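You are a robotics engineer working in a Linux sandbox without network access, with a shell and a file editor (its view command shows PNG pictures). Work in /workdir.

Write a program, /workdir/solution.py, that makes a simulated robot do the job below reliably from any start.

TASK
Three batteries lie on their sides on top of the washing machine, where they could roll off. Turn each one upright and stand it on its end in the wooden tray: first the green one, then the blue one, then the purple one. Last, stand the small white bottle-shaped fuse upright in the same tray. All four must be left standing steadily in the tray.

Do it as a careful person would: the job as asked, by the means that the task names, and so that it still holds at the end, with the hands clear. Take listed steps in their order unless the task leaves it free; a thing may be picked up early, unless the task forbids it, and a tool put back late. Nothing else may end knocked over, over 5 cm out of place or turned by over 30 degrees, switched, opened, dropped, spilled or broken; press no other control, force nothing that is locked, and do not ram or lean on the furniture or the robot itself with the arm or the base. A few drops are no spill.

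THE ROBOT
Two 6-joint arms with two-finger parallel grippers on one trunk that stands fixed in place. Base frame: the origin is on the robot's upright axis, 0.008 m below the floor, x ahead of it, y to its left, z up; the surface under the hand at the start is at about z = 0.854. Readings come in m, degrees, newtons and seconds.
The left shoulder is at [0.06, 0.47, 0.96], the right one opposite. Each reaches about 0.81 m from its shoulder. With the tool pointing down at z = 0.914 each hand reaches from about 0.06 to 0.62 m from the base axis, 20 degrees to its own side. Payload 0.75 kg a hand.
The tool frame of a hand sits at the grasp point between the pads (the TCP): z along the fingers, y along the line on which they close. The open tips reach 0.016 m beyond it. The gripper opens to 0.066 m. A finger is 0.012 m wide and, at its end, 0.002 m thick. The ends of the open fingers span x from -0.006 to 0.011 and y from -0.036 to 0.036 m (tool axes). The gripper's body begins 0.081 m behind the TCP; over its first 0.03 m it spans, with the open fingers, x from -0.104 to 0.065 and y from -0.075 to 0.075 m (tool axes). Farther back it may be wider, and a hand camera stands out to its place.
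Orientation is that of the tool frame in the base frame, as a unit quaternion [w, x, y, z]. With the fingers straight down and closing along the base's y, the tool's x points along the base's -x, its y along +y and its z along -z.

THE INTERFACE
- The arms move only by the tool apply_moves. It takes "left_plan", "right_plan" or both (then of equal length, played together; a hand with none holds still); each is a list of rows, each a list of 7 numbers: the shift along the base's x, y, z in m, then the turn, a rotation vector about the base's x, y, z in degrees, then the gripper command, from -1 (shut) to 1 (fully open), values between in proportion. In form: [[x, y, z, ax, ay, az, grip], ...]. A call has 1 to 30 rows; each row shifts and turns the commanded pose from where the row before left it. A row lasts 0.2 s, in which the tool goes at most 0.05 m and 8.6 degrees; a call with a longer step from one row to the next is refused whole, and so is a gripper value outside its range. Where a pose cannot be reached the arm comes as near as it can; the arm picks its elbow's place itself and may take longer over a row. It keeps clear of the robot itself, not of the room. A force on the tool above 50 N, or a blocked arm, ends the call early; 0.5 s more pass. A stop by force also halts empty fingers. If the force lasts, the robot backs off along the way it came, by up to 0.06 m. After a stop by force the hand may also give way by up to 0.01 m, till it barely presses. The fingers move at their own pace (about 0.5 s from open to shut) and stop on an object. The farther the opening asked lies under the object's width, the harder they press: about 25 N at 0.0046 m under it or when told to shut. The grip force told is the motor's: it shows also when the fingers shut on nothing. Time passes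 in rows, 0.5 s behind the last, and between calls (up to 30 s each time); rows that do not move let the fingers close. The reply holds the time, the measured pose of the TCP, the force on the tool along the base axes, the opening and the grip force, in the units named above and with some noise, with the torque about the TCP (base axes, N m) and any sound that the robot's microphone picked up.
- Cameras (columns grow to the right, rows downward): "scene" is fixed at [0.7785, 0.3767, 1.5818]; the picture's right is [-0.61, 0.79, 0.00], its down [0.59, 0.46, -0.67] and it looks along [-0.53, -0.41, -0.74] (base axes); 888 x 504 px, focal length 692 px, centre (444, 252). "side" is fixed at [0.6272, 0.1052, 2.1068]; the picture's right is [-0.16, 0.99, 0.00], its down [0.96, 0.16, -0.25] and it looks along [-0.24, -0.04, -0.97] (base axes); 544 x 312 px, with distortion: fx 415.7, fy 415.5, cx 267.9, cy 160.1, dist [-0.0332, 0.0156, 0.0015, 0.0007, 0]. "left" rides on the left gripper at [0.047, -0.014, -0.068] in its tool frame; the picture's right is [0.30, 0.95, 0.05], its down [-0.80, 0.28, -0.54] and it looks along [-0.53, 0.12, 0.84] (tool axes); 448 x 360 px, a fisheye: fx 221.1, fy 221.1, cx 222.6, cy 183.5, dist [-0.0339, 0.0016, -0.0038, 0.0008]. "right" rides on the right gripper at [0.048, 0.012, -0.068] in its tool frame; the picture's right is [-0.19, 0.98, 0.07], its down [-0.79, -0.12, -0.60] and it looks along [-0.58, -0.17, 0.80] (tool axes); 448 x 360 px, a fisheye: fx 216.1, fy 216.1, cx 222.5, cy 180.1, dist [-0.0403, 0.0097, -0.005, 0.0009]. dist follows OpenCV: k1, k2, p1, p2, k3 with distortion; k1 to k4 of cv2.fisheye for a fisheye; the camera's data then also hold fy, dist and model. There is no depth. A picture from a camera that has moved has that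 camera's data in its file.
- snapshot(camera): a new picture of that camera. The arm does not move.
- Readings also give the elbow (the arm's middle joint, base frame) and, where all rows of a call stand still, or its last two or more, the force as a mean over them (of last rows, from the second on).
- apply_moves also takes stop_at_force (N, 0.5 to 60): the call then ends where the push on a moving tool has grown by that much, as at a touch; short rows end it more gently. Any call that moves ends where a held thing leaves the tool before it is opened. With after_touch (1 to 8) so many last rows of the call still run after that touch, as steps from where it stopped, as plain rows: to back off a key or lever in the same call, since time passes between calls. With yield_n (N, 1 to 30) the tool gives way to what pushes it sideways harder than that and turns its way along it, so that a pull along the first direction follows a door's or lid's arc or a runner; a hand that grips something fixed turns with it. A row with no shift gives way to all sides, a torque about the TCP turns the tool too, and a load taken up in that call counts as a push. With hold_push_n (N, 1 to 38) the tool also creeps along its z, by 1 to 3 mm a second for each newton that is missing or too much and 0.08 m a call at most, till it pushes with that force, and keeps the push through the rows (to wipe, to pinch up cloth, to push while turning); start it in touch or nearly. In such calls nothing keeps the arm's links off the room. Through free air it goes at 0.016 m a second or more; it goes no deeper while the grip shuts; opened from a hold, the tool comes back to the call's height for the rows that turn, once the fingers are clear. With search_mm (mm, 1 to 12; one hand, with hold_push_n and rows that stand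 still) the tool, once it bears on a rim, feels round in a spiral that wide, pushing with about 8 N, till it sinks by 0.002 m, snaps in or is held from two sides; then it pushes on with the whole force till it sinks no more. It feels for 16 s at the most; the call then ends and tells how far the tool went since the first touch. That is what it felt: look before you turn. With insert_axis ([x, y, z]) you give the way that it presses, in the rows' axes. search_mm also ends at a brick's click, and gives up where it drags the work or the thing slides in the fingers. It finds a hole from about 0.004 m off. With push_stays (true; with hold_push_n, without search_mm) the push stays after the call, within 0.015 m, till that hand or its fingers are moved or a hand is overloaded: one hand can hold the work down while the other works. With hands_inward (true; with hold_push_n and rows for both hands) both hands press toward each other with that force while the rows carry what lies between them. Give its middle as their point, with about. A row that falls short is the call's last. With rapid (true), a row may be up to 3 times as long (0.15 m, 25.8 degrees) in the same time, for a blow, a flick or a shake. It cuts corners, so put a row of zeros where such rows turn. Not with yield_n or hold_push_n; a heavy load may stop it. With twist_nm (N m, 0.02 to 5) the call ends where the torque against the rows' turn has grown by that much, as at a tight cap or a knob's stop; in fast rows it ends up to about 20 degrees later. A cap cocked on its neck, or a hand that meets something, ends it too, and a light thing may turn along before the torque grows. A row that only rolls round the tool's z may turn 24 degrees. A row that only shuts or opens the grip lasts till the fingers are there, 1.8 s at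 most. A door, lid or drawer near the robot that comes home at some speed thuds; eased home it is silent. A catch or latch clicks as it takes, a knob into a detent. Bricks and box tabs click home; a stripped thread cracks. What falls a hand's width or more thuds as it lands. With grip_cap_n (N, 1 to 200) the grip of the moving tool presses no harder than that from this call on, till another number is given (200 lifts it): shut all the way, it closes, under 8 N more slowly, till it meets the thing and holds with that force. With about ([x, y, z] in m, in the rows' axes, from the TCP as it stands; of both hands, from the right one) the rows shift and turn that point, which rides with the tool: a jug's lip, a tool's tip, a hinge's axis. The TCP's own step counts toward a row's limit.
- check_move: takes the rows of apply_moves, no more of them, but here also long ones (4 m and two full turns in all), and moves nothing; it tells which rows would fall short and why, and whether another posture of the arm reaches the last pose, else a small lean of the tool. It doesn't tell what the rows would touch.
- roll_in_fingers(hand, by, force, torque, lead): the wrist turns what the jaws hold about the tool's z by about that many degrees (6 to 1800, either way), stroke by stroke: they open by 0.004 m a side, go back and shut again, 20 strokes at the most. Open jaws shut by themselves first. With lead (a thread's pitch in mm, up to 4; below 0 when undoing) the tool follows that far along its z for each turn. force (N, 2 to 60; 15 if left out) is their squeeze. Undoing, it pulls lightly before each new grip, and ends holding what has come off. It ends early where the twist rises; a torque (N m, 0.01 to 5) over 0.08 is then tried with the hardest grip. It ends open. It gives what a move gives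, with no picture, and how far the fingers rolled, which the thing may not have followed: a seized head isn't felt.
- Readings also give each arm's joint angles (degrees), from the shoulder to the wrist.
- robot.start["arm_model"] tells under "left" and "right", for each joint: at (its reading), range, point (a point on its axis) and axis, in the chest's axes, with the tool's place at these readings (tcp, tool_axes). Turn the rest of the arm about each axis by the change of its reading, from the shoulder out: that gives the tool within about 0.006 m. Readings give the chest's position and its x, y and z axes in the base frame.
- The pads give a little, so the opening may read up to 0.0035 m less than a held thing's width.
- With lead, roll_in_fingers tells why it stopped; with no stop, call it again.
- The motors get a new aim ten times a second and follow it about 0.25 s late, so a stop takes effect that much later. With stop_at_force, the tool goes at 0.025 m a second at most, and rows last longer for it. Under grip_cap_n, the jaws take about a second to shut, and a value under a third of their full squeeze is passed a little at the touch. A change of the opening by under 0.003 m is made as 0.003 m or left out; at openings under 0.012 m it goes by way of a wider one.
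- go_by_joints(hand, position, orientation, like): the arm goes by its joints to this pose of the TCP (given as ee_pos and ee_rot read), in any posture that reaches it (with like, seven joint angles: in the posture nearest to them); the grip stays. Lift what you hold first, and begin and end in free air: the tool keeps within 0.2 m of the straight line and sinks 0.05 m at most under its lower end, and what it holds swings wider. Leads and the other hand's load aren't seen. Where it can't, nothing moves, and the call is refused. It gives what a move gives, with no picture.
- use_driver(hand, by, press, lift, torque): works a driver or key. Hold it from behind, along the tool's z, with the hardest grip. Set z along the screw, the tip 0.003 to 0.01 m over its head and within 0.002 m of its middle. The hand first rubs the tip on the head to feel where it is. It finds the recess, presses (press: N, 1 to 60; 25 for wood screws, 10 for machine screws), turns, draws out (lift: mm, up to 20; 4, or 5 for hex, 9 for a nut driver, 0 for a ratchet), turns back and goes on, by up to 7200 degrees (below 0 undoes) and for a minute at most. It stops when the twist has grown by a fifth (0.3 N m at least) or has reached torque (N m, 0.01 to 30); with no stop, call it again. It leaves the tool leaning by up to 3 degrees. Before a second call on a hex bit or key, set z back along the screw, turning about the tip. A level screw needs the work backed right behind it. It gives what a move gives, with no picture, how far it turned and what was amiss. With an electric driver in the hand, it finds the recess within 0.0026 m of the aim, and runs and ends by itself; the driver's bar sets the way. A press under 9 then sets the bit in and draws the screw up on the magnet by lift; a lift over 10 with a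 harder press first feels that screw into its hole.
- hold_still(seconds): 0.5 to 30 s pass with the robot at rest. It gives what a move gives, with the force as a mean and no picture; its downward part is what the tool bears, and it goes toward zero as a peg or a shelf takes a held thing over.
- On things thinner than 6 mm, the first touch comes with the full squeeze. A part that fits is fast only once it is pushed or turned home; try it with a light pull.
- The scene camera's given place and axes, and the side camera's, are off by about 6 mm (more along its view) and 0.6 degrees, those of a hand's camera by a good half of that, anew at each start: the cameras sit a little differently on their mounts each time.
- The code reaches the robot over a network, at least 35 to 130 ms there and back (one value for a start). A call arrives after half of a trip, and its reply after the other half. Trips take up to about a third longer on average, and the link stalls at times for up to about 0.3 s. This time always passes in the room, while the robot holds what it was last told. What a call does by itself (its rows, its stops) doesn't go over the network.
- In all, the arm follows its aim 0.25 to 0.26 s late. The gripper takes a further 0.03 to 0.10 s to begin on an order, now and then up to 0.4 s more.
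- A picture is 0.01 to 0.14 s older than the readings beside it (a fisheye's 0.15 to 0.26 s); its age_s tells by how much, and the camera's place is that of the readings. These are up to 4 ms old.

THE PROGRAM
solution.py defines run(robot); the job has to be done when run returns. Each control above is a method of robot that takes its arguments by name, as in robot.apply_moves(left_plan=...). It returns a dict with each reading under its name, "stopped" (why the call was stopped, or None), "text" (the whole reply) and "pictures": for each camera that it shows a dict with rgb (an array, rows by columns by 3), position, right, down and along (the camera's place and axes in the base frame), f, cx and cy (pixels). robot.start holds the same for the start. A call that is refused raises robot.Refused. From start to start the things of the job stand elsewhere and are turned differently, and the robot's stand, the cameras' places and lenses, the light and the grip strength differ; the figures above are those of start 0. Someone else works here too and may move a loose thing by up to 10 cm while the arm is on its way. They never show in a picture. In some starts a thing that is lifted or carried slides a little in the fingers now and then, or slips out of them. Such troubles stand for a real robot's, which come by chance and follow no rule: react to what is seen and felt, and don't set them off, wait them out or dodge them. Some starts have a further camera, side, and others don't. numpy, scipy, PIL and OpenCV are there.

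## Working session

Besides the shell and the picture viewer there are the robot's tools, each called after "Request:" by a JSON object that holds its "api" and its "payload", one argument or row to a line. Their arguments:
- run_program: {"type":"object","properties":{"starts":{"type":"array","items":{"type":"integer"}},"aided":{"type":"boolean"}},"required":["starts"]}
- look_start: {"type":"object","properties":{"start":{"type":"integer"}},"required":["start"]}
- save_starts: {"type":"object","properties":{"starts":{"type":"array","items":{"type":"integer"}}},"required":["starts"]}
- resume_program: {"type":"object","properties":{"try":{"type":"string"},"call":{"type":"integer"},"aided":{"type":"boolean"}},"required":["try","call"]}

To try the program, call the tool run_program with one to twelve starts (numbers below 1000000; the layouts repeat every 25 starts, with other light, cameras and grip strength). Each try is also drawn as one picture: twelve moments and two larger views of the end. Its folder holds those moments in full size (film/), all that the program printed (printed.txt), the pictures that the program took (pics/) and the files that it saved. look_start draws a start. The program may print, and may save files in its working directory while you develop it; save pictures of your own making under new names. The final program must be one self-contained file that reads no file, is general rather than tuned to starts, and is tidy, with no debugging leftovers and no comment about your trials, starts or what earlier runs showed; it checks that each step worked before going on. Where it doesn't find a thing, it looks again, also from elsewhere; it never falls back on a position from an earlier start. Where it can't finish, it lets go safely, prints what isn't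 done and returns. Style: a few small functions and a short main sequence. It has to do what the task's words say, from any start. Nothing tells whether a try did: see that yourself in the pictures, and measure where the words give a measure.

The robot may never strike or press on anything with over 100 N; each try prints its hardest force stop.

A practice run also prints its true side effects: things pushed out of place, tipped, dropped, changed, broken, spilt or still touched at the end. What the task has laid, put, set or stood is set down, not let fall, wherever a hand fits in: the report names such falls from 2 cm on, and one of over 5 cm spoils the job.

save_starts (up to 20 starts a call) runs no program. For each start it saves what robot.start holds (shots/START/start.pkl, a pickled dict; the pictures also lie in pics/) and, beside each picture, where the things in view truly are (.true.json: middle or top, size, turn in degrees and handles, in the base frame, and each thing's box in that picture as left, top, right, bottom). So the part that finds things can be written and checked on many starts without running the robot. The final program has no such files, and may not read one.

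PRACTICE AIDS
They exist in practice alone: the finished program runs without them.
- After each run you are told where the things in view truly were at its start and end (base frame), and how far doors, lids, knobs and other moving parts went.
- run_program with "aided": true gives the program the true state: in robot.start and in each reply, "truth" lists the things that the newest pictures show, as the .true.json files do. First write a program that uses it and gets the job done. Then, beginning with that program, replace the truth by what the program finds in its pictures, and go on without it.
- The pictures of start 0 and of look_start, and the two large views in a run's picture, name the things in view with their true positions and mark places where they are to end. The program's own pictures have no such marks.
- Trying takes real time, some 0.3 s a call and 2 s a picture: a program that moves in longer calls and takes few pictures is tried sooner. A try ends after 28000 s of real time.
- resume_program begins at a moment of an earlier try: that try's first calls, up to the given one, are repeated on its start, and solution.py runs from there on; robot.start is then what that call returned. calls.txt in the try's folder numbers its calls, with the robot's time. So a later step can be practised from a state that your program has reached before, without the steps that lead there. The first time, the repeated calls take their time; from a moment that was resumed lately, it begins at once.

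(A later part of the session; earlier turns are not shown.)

Request:
{"api": "run_program", "payload": {
  "starts": [322,323,403,414,415,401,410,413,417,418,406,419]
}}

```text
start 322: the program ran to its end; ended at 259 s after 161 calls; force stops 0; side effects: none; picture: runs/029_start322/film.png
truly, at the start (base frame, m): rechargeable cell middle [0.471, 0.206, 0.861], turned -146.0 degrees; peg tray top [0.527, 0.057, 0.857], turned -103.0 degrees; rechargeable cell middle [0.393, 0.164, 0.861], turned -5.0 degrees; rechargeable cell middle [0.373, -0.048, 0.861], turned -4.0 degrees; bottle fuse middle [0.46, -0.071, 0.874], turned -22.0 degrees; washing machine power button middle [0.256, -0.139, 0.807], slid to -0.0 (shut 0.0, open 0.003); washing machine start button middle [0.254, -0.179, 0.807], slid to -0.0 (shut 0.0, open 0.003); soap drawer middle [0.366, 0.272, 0.786], slid to 0.0 (shut 0.0, open 0.19); washing machine program dial middle [0.257, 0.093, 0.804], turned to -24.0 degrees (shut -120.0, open 120.0); peg tray middle [0.527, 0.057, 0.866], turned -103.0 degrees; beaker middle [0.682, 0.298, 0.901], turned 42.0 degrees
truly, at the end (base frame, m): rechargeable cell middle [0.591, 0.073, 0.882], turned 89.0 degrees; peg tray top [0.527, 0.057, 0.857], turned -103.0 degrees; rechargeable cell middle [0.578, 0.015, 0.882], turned -37.0 degrees; rechargeable cell middle [0.519, 0.026, 0.882], turned -180.0 degrees; bottle fuse middle [0.492, 0.081, 0.878], turned 10.0 degrees; washing machine start button middle [0.254, -0.179, 0.807], slid to -0.0 (shut 0.0, open 0.003); soap drawer middle [0.366, 0.272, 0.786], slid to 0.0 (shut 0.0, open 0.19); washing machine power button middle [0.256, -0.139, 0.807], slid to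 -0.0 (shut 0.0, open 0.003); dryer water tank middle [0.387, -0.433, 0.796], turned -92.0 degrees; washing machine program dial middle [0.257, 0.093, 0.804], turned to -24.0 degrees (shut -120.0, open 120.0); peg tray middle [0.527, 0.057, 0.866], turned -103.0 degrees; tumble dryer program dial middle [0.219, -0.636, 0.801], turned to -100.0 degrees (shut -100.0, open 100.0); beaker middle [0.682, 0.298, 0.901], turned 42.0 degrees
truly, parts that move: washing machine power button slides from 0 (shut) to 3 (open) mm: -0 at the start, -0 to -0 on the way, -0 at the end; washing machine start button slides from 0 (shut) to 3 (open) mm: -0 at the start, -0 to -0 on the way, -0 at the end; soap drawer slides from 0 (shut) to 190 (open) mm: 0 at the start, 0 to 0 on the way, 0 at the end; washing machine program dial turns from -120 (shut) to 120 (open) degrees: -24 at the start, -24 to -24 on the way, -24 at the end; tumble dryer program dial turns from -100 (shut) to 100 (open) degrees: -100 at the start, -100 to -100 on the way, -100 at the end; washing machine door turns from 0 (shut) to 125 (open) degrees: 0 at the start, 0 to 0 on the way, 0 at the end
Setback - blue: isn't where it was seen before

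start 323: the program ran to its end; ended at 375 s after 219 calls; force stops 0; side effects: none; picture: runs/029_start323/film.png
truly, at the start (base frame, m): rechargeable cell middle [0.425, -0.054, 0.852], turned 6.0 degrees; peg tray top [0.571, -0.026, 0.849], turned -80.0 degrees; rechargeable cell middle [0.52, 0.152, 0.852], turned 74.0 degrees; rechargeable cell middle [0.439, 0.229, 0.852], turned -4.0 degrees; bottle fuse middle [0.436, -0.182, 0.866], turned -55.0 degrees; washing machine power button middle [0.301, -0.205, 0.799], slid to -0.0 (shut 0.0, open 0.003); washing machine start button middle [0.297, -0.245, 0.799], slid to -0.0 (shut 0.0, open 0.003); washing machine program dial middle [0.316, 0.027, 0.796], turned to -24.0 degrees (shut -120.0, open 120.0); peg tray middle [0.571, -0.026, 0.858], turned -80.0 degrees; soap drawer middle [0.435, 0.198, 0.777], slid to 0.0 (shut 0.0, open 0.19)
truly, at the end (base frame, m): rechargeable cell middle [0.634, -0.046, 0.874], turned 110.0 degrees; peg tray top [0.571, -0.026, 0.849], turned -80.0 degrees; rechargeable cell middle [0.567, 0.004, 0.874], turned 20.0 degrees; rechargeable cell middle [0.507, -0.005, 0.874], turned 0.0 degrees; bottle fuse middle [0.534, -0.047, 0.87], turned -69.0 degrees; washing machine start button middle [0.297, -0.245, 0.799], slid to -0.0 (shut 0.0, open 0.003); washing machine power button middle [0.301, -0.205, 0.799], slid to -0.0 (shut 0.0, open 0.003); soap drawer middle [0.435, 0.198, 0.777], slid to 0.0 (shut 0.0, open 0.19); dryer water tank middle [0.414, -0.506, 0.788], turned -95.0 degrees; washing machine program dial middle [0.316, 0.027, 0.796], turned to -24.0 degrees (shut -120.0, open 120.0); peg tray middle [0.571, -0.026,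 0.858], turned -80.0 degrees; beaker middle [0.686, 0.184, 0.893], turned -153.0 degrees
truly, parts that move: washing machine power button slides from 0 (shut) to 3 (open) mm: -0 at the start, -0 to -0 on the way, -0 at the end; washing machine start button slides from 0 (shut) to 3 (open) mm: -0 at the start, -0 to -0 on the way, -0 at the end; washing machine program dial turns from -120 (shut) to 120 (open) degrees: -24 at the start, -24 to -24 on the way, -24 at the end; soap drawer slides from 0 (shut) to 190 (open) mm: 0 at the start, 0 to 0 on the way, 0 at the end; washing machine door turns from 0 (shut) to 125 (open) degrees: 0 at the start, 0 to 0 on the way, 0 at the end

start 403: the program ran to its end; ended at 347 s after 216 calls; force stops 0; side effects: none; picture: runs/029_start403/film.png
truly, at the start (base frame, m): rechargeable cell middle [0.498, -0.192, 0.853], turned 96.0 degrees; peg tray top [0.66, -0.081, 0.849], turned -109.0 degrees; recycling stand middle [-2.158, -1.277, 0.349], turned -96.0 degrees; rechargeable cell middle [0.466, 0.017, 0.853], turned 88.0 degrees; rechargeable cell middle [0.511, 0.192, 0.853], turned 163.0 degrees; bottle fuse middle [0.625, -0.182, 0.866], turned -128.0 degrees; washing machine power button middle [0.369, -0.262, 0.799], slid to -0.0 (shut 0.0, open 0.003); washing machine start button middle [0.364, -0.302, 0.799], slid to -0.0 (shut 0.0, open 0.003); washing machine program dial middle [0.391, -0.031, 0.796], turned to -24.0 degrees (shut -120.0, open 120.0); soap drawer middle [0.515, 0.137, 0.778], slid to 0.0 (shut 0.0, open 0.19); peg tray middle [0.66, -0.081, 0.858], turned -109.0 degrees
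truly, at the end (base frame, m): rechargeable cell middle [0.651, -0.108, 0.874], turned 130.0 degrees; peg tray top [0.66, -0.081, 0.849], turned -109.0 degrees; recycling stand middle [-2.158, -1.277, 0.349], turned -96.0 degrees; rechargeable cell middle [0.594, -0.09, 0.874], turned 160.0 degrees; rechargeable cell middle [0.612, -0.032, 0.874], turned 61.0 degrees; bottle fuse middle [0.623, -0.068, 0.87], turned -152.0 degrees; washing machine start button middle [0.364, -0.302, 0.799], slid to -0.0 (shut 0.0, open 0.003); washing machine power button middle [0.369, -0.262, 0.799], slid to -0.0 (shut 0.0, open 0.003); washing machine program dial middle [0.391, -0.031, 0.796], turned to -24.0 degrees (shut -120.0, open 120.0); dryer water tank middle [0.473, -0.566, 0.788], turned -97.0 degrees; soap drawer middle [0.515, 0.137, 0.778], slid to 0.0 (shut 0.0, open 0.19)
truly, parts that move: washing machine power button slides from 0 (shut) to 3 (open) mm: -0 at the start, -0 to -0 on the way, -0 at the end; washing machine start button slides from 0 (shut) to 3 (open) mm: -0 at the start, -0 to -0 on the way, -0 at the end; washing machine program dial turns from -120 (shut) to 120 (open) degrees: -24 at the start, -24 to -24 on the way, -24 at the end; soap drawer slides from 0 (shut) to 190 (open) mm: 0 at the start, 0 to 0 on the way, 0 at the end; washing machine door turns from 0 (shut) to 125 (open) degrees: 0 at the start, 0 to 0 on the way, 0 at the end

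start 414: the program ran to its end; ended at 267 s after 158 calls; force stops 0; side effects: none; picture: runs/029_start414/film.png
truly, at the start (base frame, m): rechargeable cell middle [0.392, -0.156, 0.855], turned 111.0 degrees; peg tray top [0.541, -0.043, 0.852], turned -91.0 degrees; rechargeable cell middle [0.47, 0.075, 0.855], turned 170.0 degrees; rechargeable cell middle [0.469, 0.203, 0.855], turned -81.0 degrees; bottle fuse middle [0.496, -0.163, 0.869], turned 26.0 degrees; washing machine power button middle [0.267, -0.23, 0.802], slid to -0.0 (shut 0.0, open 0.003); washing machine start button middle [0.263, -0.27, 0.802], slid to -0.0 (shut 0.0, open 0.003); washing machine program dial middle [0.284, 0.001, 0.799], turned to -24.0 degrees (shut -120.0, open 120.0); peg tray middle [0.541, -0.043, 0.861], turned -91.0 degrees; soap drawer middle [0.404, 0.172, 0.78], slid to 0.0 (shut 0.0, open 0.19)
truly, at the end (base frame, m): rechargeable cell middle [0.601, -0.075, 0.877], turned 81.0 degrees; peg tray top [0.541, -0.043, 0.852], turned -91.0 degrees; rechargeable cell middle [0.601, -0.013, 0.877], turned 31.0 degrees; rechargeable cell middle [0.544, -0.014, 0.877], turned 21.0 degrees; bottle fuse middle [0.502, -0.043, 0.873], turned -65.0 degrees; washing machine start button middle [0.263, -0.27, 0.802], slid to -0.0 (shut 0.0, open 0.003); washing machine power button middle [0.267, -0.23, 0.802], slid to -0.0 (shut 0.0, open 0.003); soap drawer middle [0.404, 0.172, 0.78], slid to 0.0 (shut 0.0, open 0.19); dryer water tank middle [0.379, -0.532, 0.791], turned -95.0 degrees; washing machine program dial middle [0.284, 0.001, 0.799], turned to -24.0 degrees (shut -120.0, open 120.0); peg tray middle [0.541, -0.043, 0.861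], turned -91.0 degrees
truly, parts that move: washing machine power button slides from 0 (shut) to 3 (open) mm: -0 at the start, -0 to -0 on the way, -0 at the end; washing machine start button slides from 0 (shut) to 3 (open) mm: -0 at the start, -0 to -0 on the way, -0 at the end; washing machine program dial turns from -120 (shut) to 120 (open) degrees: -24 at the start, -24 to -24 on the way, -24 at the end; soap drawer slides from 0 (shut) to 190 (open) mm: 0 at the start, 0 to 0 on the way, 0 at the end; washing machine door turns from 0 (shut) to 125 (open) degrees: 0 at the start, 0 to 0 on the way, 0 at the end

start 415: the program ran to its end; ended at 237 s after 151 calls; force stops 0; side effects: none; picture: runs/029_start415/film.png
truly, at the start (base frame, m): rechargeable cell middle [0.385, 0.177, 0.86], turned 53.0 degrees; peg tray top [0.561, 0.083, 0.856], turned -94.0 degrees; rechargeable cell middle [0.397, 0.05, 0.86], turned -172.0 degrees; rechargeable cell middle [0.375, 0.253, 0.86], turned 57.0 degrees; bottle fuse middle [0.432, -0.107, 0.874], turned -158.0 degrees; washing machine power button middle [0.307, -0.136, 0.807], slid to -0.0 (shut 0.0, open 0.003); washing machine start button middle [0.306, -0.176, 0.807], slid to -0.0 (shut 0.0, open 0.003); washing machine program dial middle [0.304, 0.096, 0.804], turned to -24.0 degrees (shut -120.0, open 120.0); soap drawer middle [0.41, 0.276, 0.785], slid to 0.0 (shut 0.0, open 0.19); peg tray middle [0.561, 0.083, 0.865], turned -94.0 degrees; box of plasters middle [0.647, 0.304, 0.905], turned -30.0 degrees; dryer water tank middle [0.443, -0.427, 0.796], turned -91.0 degrees; lid middle [0.771, -0.134, 0.968], turned 162.0 degrees; stain powder tub middle [0.771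, -0.134, 0.911], turned 162.0 degrees
truly, at the end (base frame, m): rechargeable cell middle [0.626, 0.109, 0.881], turned 100.0 degrees; peg tray top [0.563, 0.082, 0.856], turned -94.0 degrees; rechargeable cell middle [0.62, 0.049, 0.881], turned 69.0 degrees; rechargeable cell middle [0.565, 0.113, 0.881], turned 20.0 degrees; bottle fuse middle [0.523, 0.085, 0.878], turned -106.0 degrees; washing machine start button middle [0.306, -0.176, 0.807], slid to -0.0 (shut 0.0, open 0.003); washing machine power button middle [0.307, -0.136, 0.807], slid to -0.0 (shut 0.0, open 0.003); soap drawer middle [0.41, 0.276, 0.785], slid to 0.0 (shut 0.0, open 0.19); dryer water tank middle [0.443, -0.427, 0.796], turned -91.0 degrees; washing machine program dial middle [0.304, 0.096, 0.804], turned to -24.0 degrees (shut -120.0, open 120.0); box of plasters middle [0.647, 0.304, 0.905], turned -30.0 degrees; tumble dryer program dial middle [0.278, -0.634, 0.801], turned to -100.0 degrees (shut -100.0, open 100.0); peg tray middle [0.563, 0.082, 0.865], turned -94.0 degrees
truly, parts that move: washing machine power button slides from 0 (shut) to 3 (open) mm: -0 at the start, -0 to -0 on the way, -0 at the end; washing machine start button slides from 0 (shut) to 3 (open) mm: -0 at the start, -0 to -0 on the way, -0 at the end; washing machine program dial turns from -120 (shut) to 120 (open) degrees: -24 at the start, -24 to -24 on the way, -24 at the end; soap drawer slides from 0 (shut) to 190 (open) mm: 0 at the start, 0 to 0 on the way, 0 at the end; tumble dryer program dial turns from -100 (shut) to 100 (open) degrees: -100 at the start, -100 to -100 on the way, -100 at the end; washing machine door turns from 0 (shut) to 125 (open) degrees: 0 at the start, 0 to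 0 on the way, 0 at the end

start 401: the program ran to its end; ended at 334 s after 202 calls; force stops 0; side effects: none; picture: runs/029_start401/film.png
truly, at the start (base frame, m): rechargeable cell middle [0.45, 0.246, 0.862], turned 90.0 degrees; peg tray top [0.547, 0.039, 0.859], turned -109.0 degrees; rechargeable cell middle [0.381, 0.039, 0.862], turned 158.0 degrees; rechargeable cell middle [0.438, 0.168, 0.862], turned -156.0 degrees; bottle fuse middle [0.495, -0.097, 0.876], turned 126.0 degrees; washing machine power button middle [0.289, -0.159, 0.809], slid to -0.0 (shut 0.0, open 0.003); washing machine start button middle [0.286, -0.199, 0.809], slid to -0.0 (shut 0.0, open 0.003); washing machine program dial middle [0.299, 0.073, 0.806], turned to -24.0 degrees (shut -120.0, open 120.0); peg tray middle [0.547, 0.039, 0.867], turned -109.0 degrees; soap drawer middle [0.414, 0.247, 0.787], slid to 0.0 (shut 0.0, open 0.19); beaker middle [0.673, 0.27, 0.902], turned 40.0 degrees
truly, at the end (base frame, m): rechargeable cell middle [0.612, 0.046, 0.884], turned 90.0 degrees; peg tray top [0.547, 0.039, 0.859], turned -109.0 degrees; rechargeable cell middle [0.586, -0.008, 0.884], turned -179.0 degrees; rechargeable cell middle [0.559, 0.067, 0.884], turned 99.0 degrees; bottle fuse middle [0.503, 0.039, 0.88], turned -165.0 degrees; washing machine start button middle [0.286, -0.199, 0.809], slid to -0.0 (shut 0.0, open 0.003); washing machine power button middle [0.289, -0.159, 0.809], slid to -0.0 (shut 0.0, open 0.003); soap drawer middle [0.414, 0.247, 0.787], slid to 0.0 (shut 0.0, open 0.19); dryer water tank middle [0.408, -0.458, 0.798], turned -94.0 degrees; washing machine program dial middle [0.299, 0.073, 0.806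], turned to -24.0 degrees (shut -120.0, open 120.0); peg tray middle [0.547, 0.039, 0.867], turned -109.0 degrees; beaker middle [0.673, 0.27, 0.902], turned 40.0 degrees; tumble dryer program dial middle [0.233, -0.655, 0.803], turned to -100.0 degrees (shut -100.0, open 100.0)
truly, parts that move: washing machine power button slides from 0 (shut) to 3 (open) mm: -0 at the start, -0 to -0 on the way, -0 at the end; washing machine start button slides from 0 (shut) to 3 (open) mm: -0 at the start, -0 to -0 on the way, -0 at the end; washing machine program dial turns from -120 (shut) to 120 (open) degrees: -24 at the start, -24 to -24 on the way, -24 at the end; soap drawer slides from 0 (shut) to 190 (open) mm: 0 at the start, 0 to 0 on the way, 0 at the end; tumble dryer program dial turns from -100 (shut) to 100 (open) degrees: -100 at the start, -100 to -100 on the way, -100 at the end; washing machine door turns from 0 (shut) to 125 (open) degrees: 0 at the start, 0 to 0 on the way, 0 at the end
Setback - blue: isn't where it was seen before

start 410: the program ran to its end; ended at 326 s after 195 calls; force stops 0; side effects: none; picture: runs/029_start410/film.png
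truly, at the start (base frame, m): rechargeable cell middle [0.409, 0.053, 0.856], turned -108.0 degrees; peg tray top [0.545, -0.029, 0.852], turned -98.0 degrees; recycling stand middle [-2.258, -1.214, 0.352], turned -96.0 degrees; rechargeable cell middle [0.422, -0.111, 0.856], turned 109.0 degrees; rechargeable cell middle [0.394, 0.194, 0.856], turned 59.0 degrees; bottle fuse middle [0.405, -0.072, 0.869], turned -141.0 degrees; washing machine program dial middle [0.297, 0.018, 0.799], turned to -24.0 degrees (shut -120.0, open 120.0); dryer water tank middle [0.376, -0.518, 0.791], turned -97.0 degrees; soap drawer middle [0.422, 0.185, 0.781], slid to 0.0 (shut 0.0, open 0.19); washing machine start button middle [0.269, -0.253, 0.802], slid to -0.0 (shut 0.0, open 0.003); peg tray middle [0.545, -0.029, 0.861], turned -98.0 degrees; washing machine power button middle [0.274, -0.213, 0.802], slid to -0.0 (shut 0.0, open 0.003); artificial blossom tree middle [0.465, -0.618, 1.475], turned -96.0 degrees; tumble dryer program dial middle [0.19, -0.705, 0.796], turned to -100.0 degrees (shut -100.0, open 100.0)
truly, at the end (base frame, m): rechargeable cell middle [0.608, -0.007, 0.877], turned 155.0 degrees; peg tray top [0.545, -0.029, 0.852], turned -98.0 degrees; recycling stand middle [-2.258, -1.214, 0.352], turned -96.0 degrees; rechargeable cell middle [0.599, -0.067, 0.877], turned 149.0 degrees; rechargeable cell middle [0.549, 0.003, 0.877], turned 10.0 degrees; bottle fuse middle [0.506, -0.036, 0.873], turned -62.0 degrees; washing machine start button middle [0.269, -0.253, 0.802], slid to -0.0 (shut 0.0, open 0.003); washing machine power button middle [0.274, -0.213, 0.802], slid to -0.0 (shut 0.0, open 0.003); soap drawer middle [0.422,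 0.185, 0.781], slid to 0.0 (shut 0.0, open 0.19); dryer water tank middle [0.376, -0.518, 0.791], turned -97.0 degrees; washing machine program dial middle [0.297, 0.018, 0.799], turned to -24.0 degrees (shut -120.0, open 120.0); peg tray middle [0.545, -0.029, 0.861], turned -98.0 degrees
truly, parts that move: washing machine program dial turns from -120 (shut) to 120 (open) degrees: -24 at the start, -24 to -24 on the way, -24 at the end; soap drawer slides from 0 (shut) to 190 (open) mm: 0 at the start, 0 to 0 on the way, 0 at the end; washing machine start button slides from 0 (shut) to 3 (open) mm: -0 at the start, -0 to -0 on the way, -0 at the end; washing machine power button slides from 0 (shut) to 3 (open) mm: -0 at the start, -0 to -0 on the way, -0 at the end; tumble dryer program dial turns from -100 (shut) to 100 (open) degrees: -100 at the start, -100 to -100 on the way, -100 at the end; washing machine door turns from 0 (shut) to 125 (open) degrees: 0 at the start, 0 to 0 on the way, 0 at the end
Setback - green: isn't where it was seen before

start 413: the program ran to its end; ended at 248 s after 154 calls; force stops 0; side effects: none; picture: runs/029_start413/film.png
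truly, at the start (base frame, m): rechargeable cell middle [0.437, -0.046, 0.859], turned 38.0 degrees; peg tray top [0.608, 0.047, 0.855], turned -92.0 degrees; rechargeable cell middle [0.419, 0.293, 0.859], turned 100.0 degrees; rechargeable cell middle [0.452, 0.122, 0.859], turned -144.0 degrees; bottle fuse middle [0.564, -0.045, 0.872], turned -100.0 degrees; washing machine power button middle [0.322, -0.151, 0.805], slid to -0.0 (shut 0.0, open 0.003); washing machine start button middle [0.319, -0.191, 0.805], slid to -0.0 (shut 0.0, open 0.003); washing machine program dial middle [0.335, 0.08, 0.802], turned to -24.0 degrees (shut -120.0, open 120.0); soap drawer middle [0.453, 0.253, 0.784], slid to 0.0 (shut 0.0, open 0.19); peg tray middle [0.608, 0.047, 0.864], turned -92.0 degrees
truly, at the end (base frame, m): rechargeable cell middle [0.606, 0.016, 0.88], turned 119.0 degrees; peg tray top [0.608, 0.047, 0.855], turned -92.0 degrees; rechargeable cell middle [0.609, 0.078, 0.88], turned 19.0 degrees; rechargeable cell middle [0.547, 0.079, 0.88], turned 100.0 degrees; bottle fuse middle [0.569, 0.034, 0.876], turned -140.0 degrees; washing machine start button middle [0.319, -0.191, 0.805], slid to -0.0 (shut 0.0, open 0.003); washing machine power button middle [0.322, -0.151, 0.805], slid to -0.0 (shut 0.0, open 0.003); soap drawer middle [0.453, 0.253, 0.784], slid to 0.0 (shut 0.0, open 0.19); dryer water tank middle [0.437, -0.452, 0.794], turned -95.0 degrees; washing machine program dial middle [0.335, 0.08, 0.802], turned to -24.0 degrees (shut -120.0, open 120.0); tumble dryer program dial middle [0.259, -0.646, 0.799], turned to -100.0 degrees (shut -100.0, open 100.0)
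truly, parts that move: washing machine power button slides from 0 (shut) to 3 (open) mm: -0 at the start, -0 to -0 on the way, -0 at the end; washing machine start button slides from 0 (shut) to 3 (open) mm: -0 at the start, -0 to -0 on the way, -0 at the end; washing machine program dial turns from -120 (shut) to 120 (open) degrees: -24 at the start, -24 to -24 on the way, -24 at the end; soap drawer slides from 0 (shut) to 190 (open) mm: 0 at the start, 0 to 0 on the way, 0 at the end; tumble dryer program dial turns from -100 (shut) to 100 (open) degrees: -100 at the start, -100 to -100 on the way, -100 at the end; washing machine door turns from 0 (shut) to 125 (open) degrees: 0 at the start, 0 to 0 on the way, 0 at the end

start 417: the program ran to its end; ended at 247 s after 156 calls; force stops 0; side effects: none; picture: runs/029_start417/film.png
truly, at the start (base frame, m): rechargeable cell middle [0.39, 0.11, 0.845], turned -175.0 degrees; peg tray top [0.594, 0.041, 0.841], turned -100.0 degrees; rechargeable cell middle [0.459, 0.294, 0.845], turned -70.0 degrees; rechargeable cell middle [0.448, 0.084, 0.845], turned 149.0 degrees; bottle fuse middle [0.436, -0.036, 0.859], turned -114.0 degrees; washing machine power button middle [0.302, -0.134, 0.792], slid to -0.0 (shut 0.0, open 0.003); washing machine start button middle [0.297, -0.174, 0.792], slid to -0.0 (shut 0.0, open 0.003); washing machine program dial middle [0.322, 0.097, 0.789], turned to -24.0 degrees (shut -120.0, open 120.0); peg tray middle [0.594, 0.041, 0.85], turned -100.0 degrees; lid middle [0.625, 0.238, 1.027], turned 120.0 degrees; soap drawer middle [0.446, 0.265, 0.77], slid to 0.0 (shut 0.0, open 0.19); furniture polish can middle [0.625, 0.238, 0.935],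 turned 120.0 degrees; lid middle [0.781, -0.147, 1.027], turned -156.0 degrees; dryer water tank middle [0.407, -0.438, 0.781], turned -97.0 degrees; furniture polish can middle [0.781, -0.147, 0.935], turned -156.0 degrees
truly, at the end (base frame, m): rechargeable cell middle [0.659, 0.06, 0.866], turned 60.0 degrees; peg tray top [0.594, 0.041, 0.841], turned -100.0 degrees; rechargeable cell middle [0.602, 0.069, 0.866], turned 90.0 degrees; rechargeable cell middle [0.54, 0.08, 0.866], turned 89.0 degrees; bottle fuse middle [0.551, 0.033, 0.863], turned -54.0 degrees; washing machine start button middle [0.297, -0.174, 0.792], slid to -0.0 (shut 0.0, open 0.003); washing machine power button middle [0.302, -0.134, 0.792], slid to -0.0 (shut 0.0, open 0.003); dryer water tank middle [0.407, -0.438, 0.781], turned -97.0 degrees; soap drawer middle [0.446, 0.265, 0.77], slid to 0.0 (shut 0.0, open 0.19); washing machine program dial middle [0.322, 0.097, 0.789], turned to -24.0 degrees (shut -120.0, open 120.0); lid middle [0.625, 0.238, 1.027], turned 120.0 degrees; furniture polish can middle [0.625, 0.238, 0.935], turned 120.0 degrees; tumble dryer program dial middle [0.223, -0.627, 0.786], turned to -100.0 degrees (shut -100.0, open 100.0)
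truly, parts that move: washing machine power button slides from 0 (shut) to 3 (open) mm: -0 at the start, -0 to -0 on the way, -0 at the end; washing machine start button slides from 0 (shut) to 3 (open) mm: -0 at the start, -0 to -0 on the way, -0 at the end; washing machine program dial turns from -120 (shut) to 120 (open) degrees: -24 at the start, -24 to -24 on the way, -24 at the end; soap drawer slides from 0 (shut) to 190 (open) mm: 0 at the start, 0 to 0 on the way, 0 at the end; tumble dryer program dial turns from -100 (shut) to 100 (open) degrees: -100 at the start, -100 to -100 on the way, -100 at the end; washing machine door turns from 0 (shut) to 125 (open) degrees: 0 at the start, 0 to 0 on the way, 0 at the end

start 418: the program ran to its end; ended at 268 s after 166 calls; force stops 0; side effects: none; picture: runs/029_start418/film.png
truly, at the start (base frame, m): rechargeable cell middle [0.483, 0.113, 0.853], turned -78.0 degrees; peg tray top [0.574, -0.069, 0.85], turned -86.0 degrees; rechargeable cell middle [0.547, 0.032, 0.853], turned -96.0 degrees; rechargeable cell middle [0.527, -0.178, 0.853], turned 48.0 degrees; bottle fuse middle [0.437, -0.171, 0.867], turned 96.0 degrees; washing machine power button middle [0.304, -0.268, 0.8], slid to -0.0 (shut 0.0, open 0.003); washing machine start button middle [0.3, -0.308, 0.8], slid to -0.0 (shut 0.0, open 0.003); washing machine program dial middle [0.32, -0.037, 0.797], turned to -24.0 degrees (shut -120.0, open 120.0); soap drawer middle [0.439, 0.135, 0.778], slid to 0.0 (shut 0.0, open 0.19); peg tray middle [0.574, -0.069, 0.859], turned -86.0 degrees; dryer water tank middle [0.416, -0.57, 0.789], turned -95.0 degrees; box of plasters middle [0.786, -0.214, 0.899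], turned -128.0 degrees
truly, at the end (base frame, m): rechargeable cell middle [0.572, -0.038, 0.875], turned 31.0 degrees; peg tray top [0.574, -0.069, 0.85], turned -86.0 degrees; rechargeable cell middle [0.51, -0.041, 0.875], turned 11.0 degrees; rechargeable cell middle [0.578, -0.1, 0.875], turned 47.0 degrees; bottle fuse middle [0.537, -0.086, 0.871], turned 152.0 degrees; washing machine start button middle [0.3, -0.308, 0.8], slid to -0.0 (shut 0.0, open 0.003); washing machine power button middle [0.304, -0.268, 0.8], slid to -0.0 (shut 0.0, open 0.003); soap drawer middle [0.439, 0.135, 0.778], slid to 0.0 (shut 0.0, open 0.19); washing machine program dial middle [0.32, -0.037, 0.797], turned to -24.0 degrees (shut -120.0, open 120.0); dryer water tank middle [0.416, -0.57, 0.789], turned -95.0 degrees; peg tray middle [0.574, -0.069, 0.859], turned -86.0 degrees
truly, parts that move: washing machine power button slides from 0 (shut) to 3 (open) mm: -0 at the start, -0 to -0 on the way, -0 at the end; washing machine start button slides from 0 (shut) to 3 (open) mm: -0 at the start, -0 to -0 on the way, -0 at the end; washing machine program dial turns from -120 (shut) to 120 (open) degrees: -24 at the start, -24 to -24 on the way, -24 at the end; soap drawer slides from 0 (shut) to 190 (open) mm: 0 at the start, 0 to 0 on the way, 0 at the end; washing machine door turns from 0 (shut) to 125 (open) degrees: 0 at the start, 0 to 0 on the way, 0 at the end
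Setback - purple: isn't where it was seen before

start 406: the program ran to its end; ended at 311 s after 181 calls; force stops 0; side effects: none; picture: runs/029_start406/film.png
truly, at the start (base frame, m): rechargeable cell middle [0.401, 0.068, 0.859], turned 46.0 degrees; peg tray top [0.538, 0.083, 0.855], turned -97.0 degrees; recycling stand middle [-2.016, -1.59, 0.356], turned -86.0 degrees; rechargeable cell middle [0.371, 0.013, 0.859], turned -13.0 degrees; rechargeable cell middle [0.391, 0.206, 0.859], turned 94.0 degrees; bottle fuse middle [0.447, -0.037, 0.873], turned 29.0 degrees; soap drawer middle [0.374, 0.262, 0.784], slid to 0.0 (shut 0.0, open 0.19); washing machine power button middle [0.299, -0.156, 0.806], slid to -0.0 (shut 0.0, open 0.003); washing machine start button middle [0.301, -0.196, 0.806], slid to -0.0 (shut 0.0, open 0.003); washing machine program dial middle [0.281, 0.075, 0.803], turned to -24.0 degrees (shut -120.0, open 120.0); beaker middle [0.613, 0.305, 0.899], turned 61.0 degrees; peg tray middle [0.538, 0.083, 0.864], turned -97.0 degrees
truly, at the end (base frame, m): rechargeable cell middle [0.599, 0.105, 0.88], turned 100.0 degrees; peg tray top [0.538, 0.082, 0.855], turned -97.0 degrees; recycling stand middle [-2.016, -1.59, 0.356], turned -86.0 degrees; rechargeable cell middle [0.533, 0.05, 0.88], turned 169.0 degrees; rechargeable cell middle [0.48, 0.119, 0.88], turned 90.0 degrees; bottle fuse middle [0.54, 0.096, 0.877], turned -60.0 degrees; washing machine start button middle [0.301, -0.196, 0.806], slid to -0.0 (shut 0.0, open 0.003); soap drawer middle [0.374, 0.262, 0.784], slid to 0.0 (shut 0.0, open 0.19); washing machine power button middle [0.299, -0.156, 0.806], slid to -0.0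 (shut 0.0, open 0.003); dryer water tank middle [0.454, -0.438, 0.795], turned -87.0 degrees; washing machine program dial middle [0.281, 0.075, 0.803], turned to -24.0 degrees (shut -120.0, open 120.0); beaker middle [0.613, 0.305, 0.899], turned 61.0 degrees; peg tray middle [0.538, 0.082, 0.864], turned -97.0 degrees
truly, parts that move: soap drawer slides from 0 (shut) to 190 (open) mm: 0 at the start, 0 to 0 on the way, 0 at the end; washing machine power button slides from 0 (shut) to 3 (open) mm: -0 at the start, -0 to -0 on the way, -0 at the end; washing machine start button slides from 0 (shut) to 3 (open) mm: -0 at the start, -0 to -0 on the way, -0 at the end; washing machine program dial turns from -120 (shut) to 120 (open) degrees: -24 at the start, -24 to -24 on the way, -24 at the end; tumble dryer program dial turns from -100 (shut) to 100 (open) degrees: -100 at the start, -100 to -100 on the way, -100 at the end; washing machine door turns from 0 (shut) to 125 (open) degrees: 0 at the start, 0 to 0 on the way, 0 at the end

start 419: the program ran to its end; ended at 320 s after 186 calls; force stops 0; side effects: none; picture: runs/029_start419/film.png
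truly, at the start (base frame, m): rechargeable cell middle [0.381, 0.137, 0.856], turned -134.0 degrees; peg tray top [0.551, 0.036, 0.853], turned -91.0 degrees; rechargeable cell middle [0.389, -0.124, 0.856], turned -5.0 degrees; rechargeable cell middle [0.496, 0.243, 0.856], turned -102.0 degrees; bottle fuse middle [0.429, -0.118, 0.87], turned -148.0 degrees; washing machine program dial middle [0.278, 0.067, 0.8], turned to -24.0 degrees (shut -120.0, open 120.0); soap drawer middle [0.392, 0.241, 0.781], slid to 0.0 (shut 0.0, open 0.19); washing machine power button middle [0.268, -0.165, 0.803], slid to -0.0 (shut 0.0, open 0.003); washing machine start button middle [0.266, -0.205, 0.803], slid to -0.0 (shut 0.0, open 0.003); peg tray middle [0.551, 0.036, 0.861], turned -91.0 degrees; beaker middle [0.704, 0.213, 0.897], turned -27.0 degrees
truly, at the end (base frame, m): rechargeable cell middle [0.611, 0.006, 0.878], turned 60.0 degrees; peg tray top [0.551, 0.036, 0.853], turned -91.0 degrees; rechargeable cell middle [0.549, 0.005, 0.878], turned 158.0 degrees; rechargeable cell middle [0.551, 0.068, 0.878], turned 0.0 degrees; bottle fuse middle [0.51, 0.036, 0.874], turned 138.0 degrees; washing machine start button middle [0.266, -0.205, 0.803], slid to -0.0 (shut 0.0, open 0.003); washing machine power button middle [0.268, -0.165, 0.803], slid to -0.0 (shut 0.0, open 0.003); soap drawer middle [0.392, 0.241, 0.781], slid to 0.0 (shut 0.0, open 0.19); dryer water tank middle [0.389, -0.463, 0.792], turned -94.0 degrees; washing machine program dial middle [0.278, 0.067, 0.8], turned to -24.0 degrees (shut -120.0, open 120.0); peg tray middle [0.551, 0.036, 0.861], turned -91.0 degrees; tumble dryer program dial middle [0.214, -0.661, 0.797], turned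 to -100.0 degrees (shut -100.0, open 100.0)
truly, parts that move: washing machine program dial turns from -120 (shut) to 120 (open) degrees: -24 at the start, -24 to -24 on the way, -24 at the end; soap drawer slides from 0 (shut) to 190 (open) mm: 0 at the start, 0 to 0 on the way, 0 at the end; washing machine power button slides from 0 (shut) to 3 (open) mm: -0 at the start, -0 to -0 on the way, -0 at the end; washing machine start button slides from 0 (shut) to 3 (open) mm: -0 at the start, -0 to -0 on the way, -0 at the end; tumble dryer program dial turns from -100 (shut) to 100 (open) degrees: -100 at the start, -100 to -100 on the way, -100 at the end; washing machine door turns from 0 (shut) to 125 (open) degrees: 0 at the start, 0 to 0 on the way, 0 at the end
```

```bash
cd /workdir && cmp solution.py keep/v7.py && echo same && wc -l solution.py && python3 -m py_compile solution.py && echo compiled; grep -nE "open\(|pickle|imwrite|\.save\(|truth|DEBUG" solution.py; ls runs | tail -14
```

```text
same
1167 solution.py
compiled
028_start310
028_start315
029_start322
029_start323
029_start401
029_start403
029_start406
029_start410
029_start413
029_start414
029_start415
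029_start417
029_start418
029_start419
```

View /workdir/runs/029_start403/film.png

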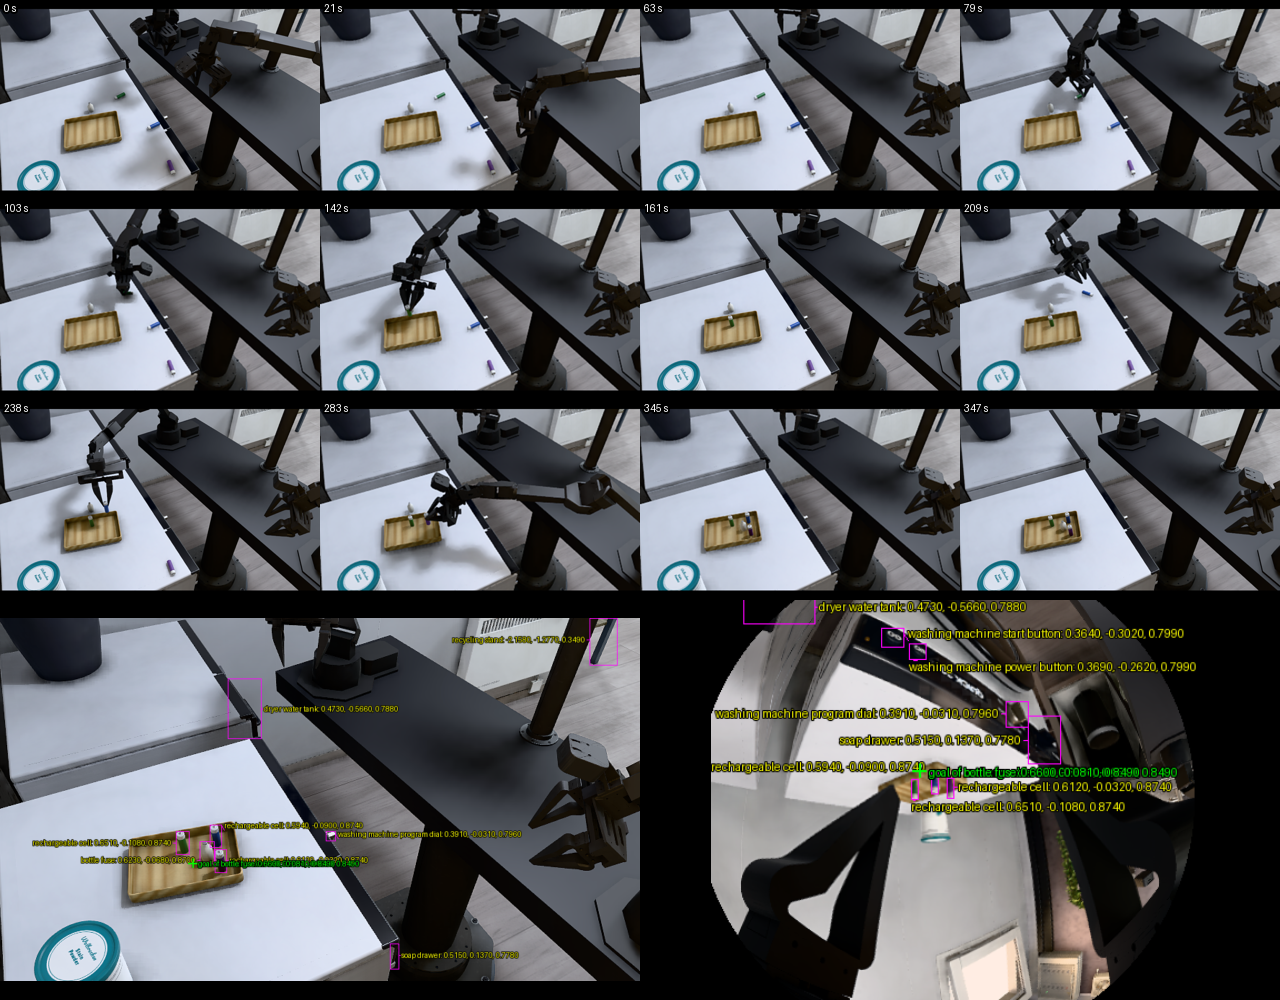

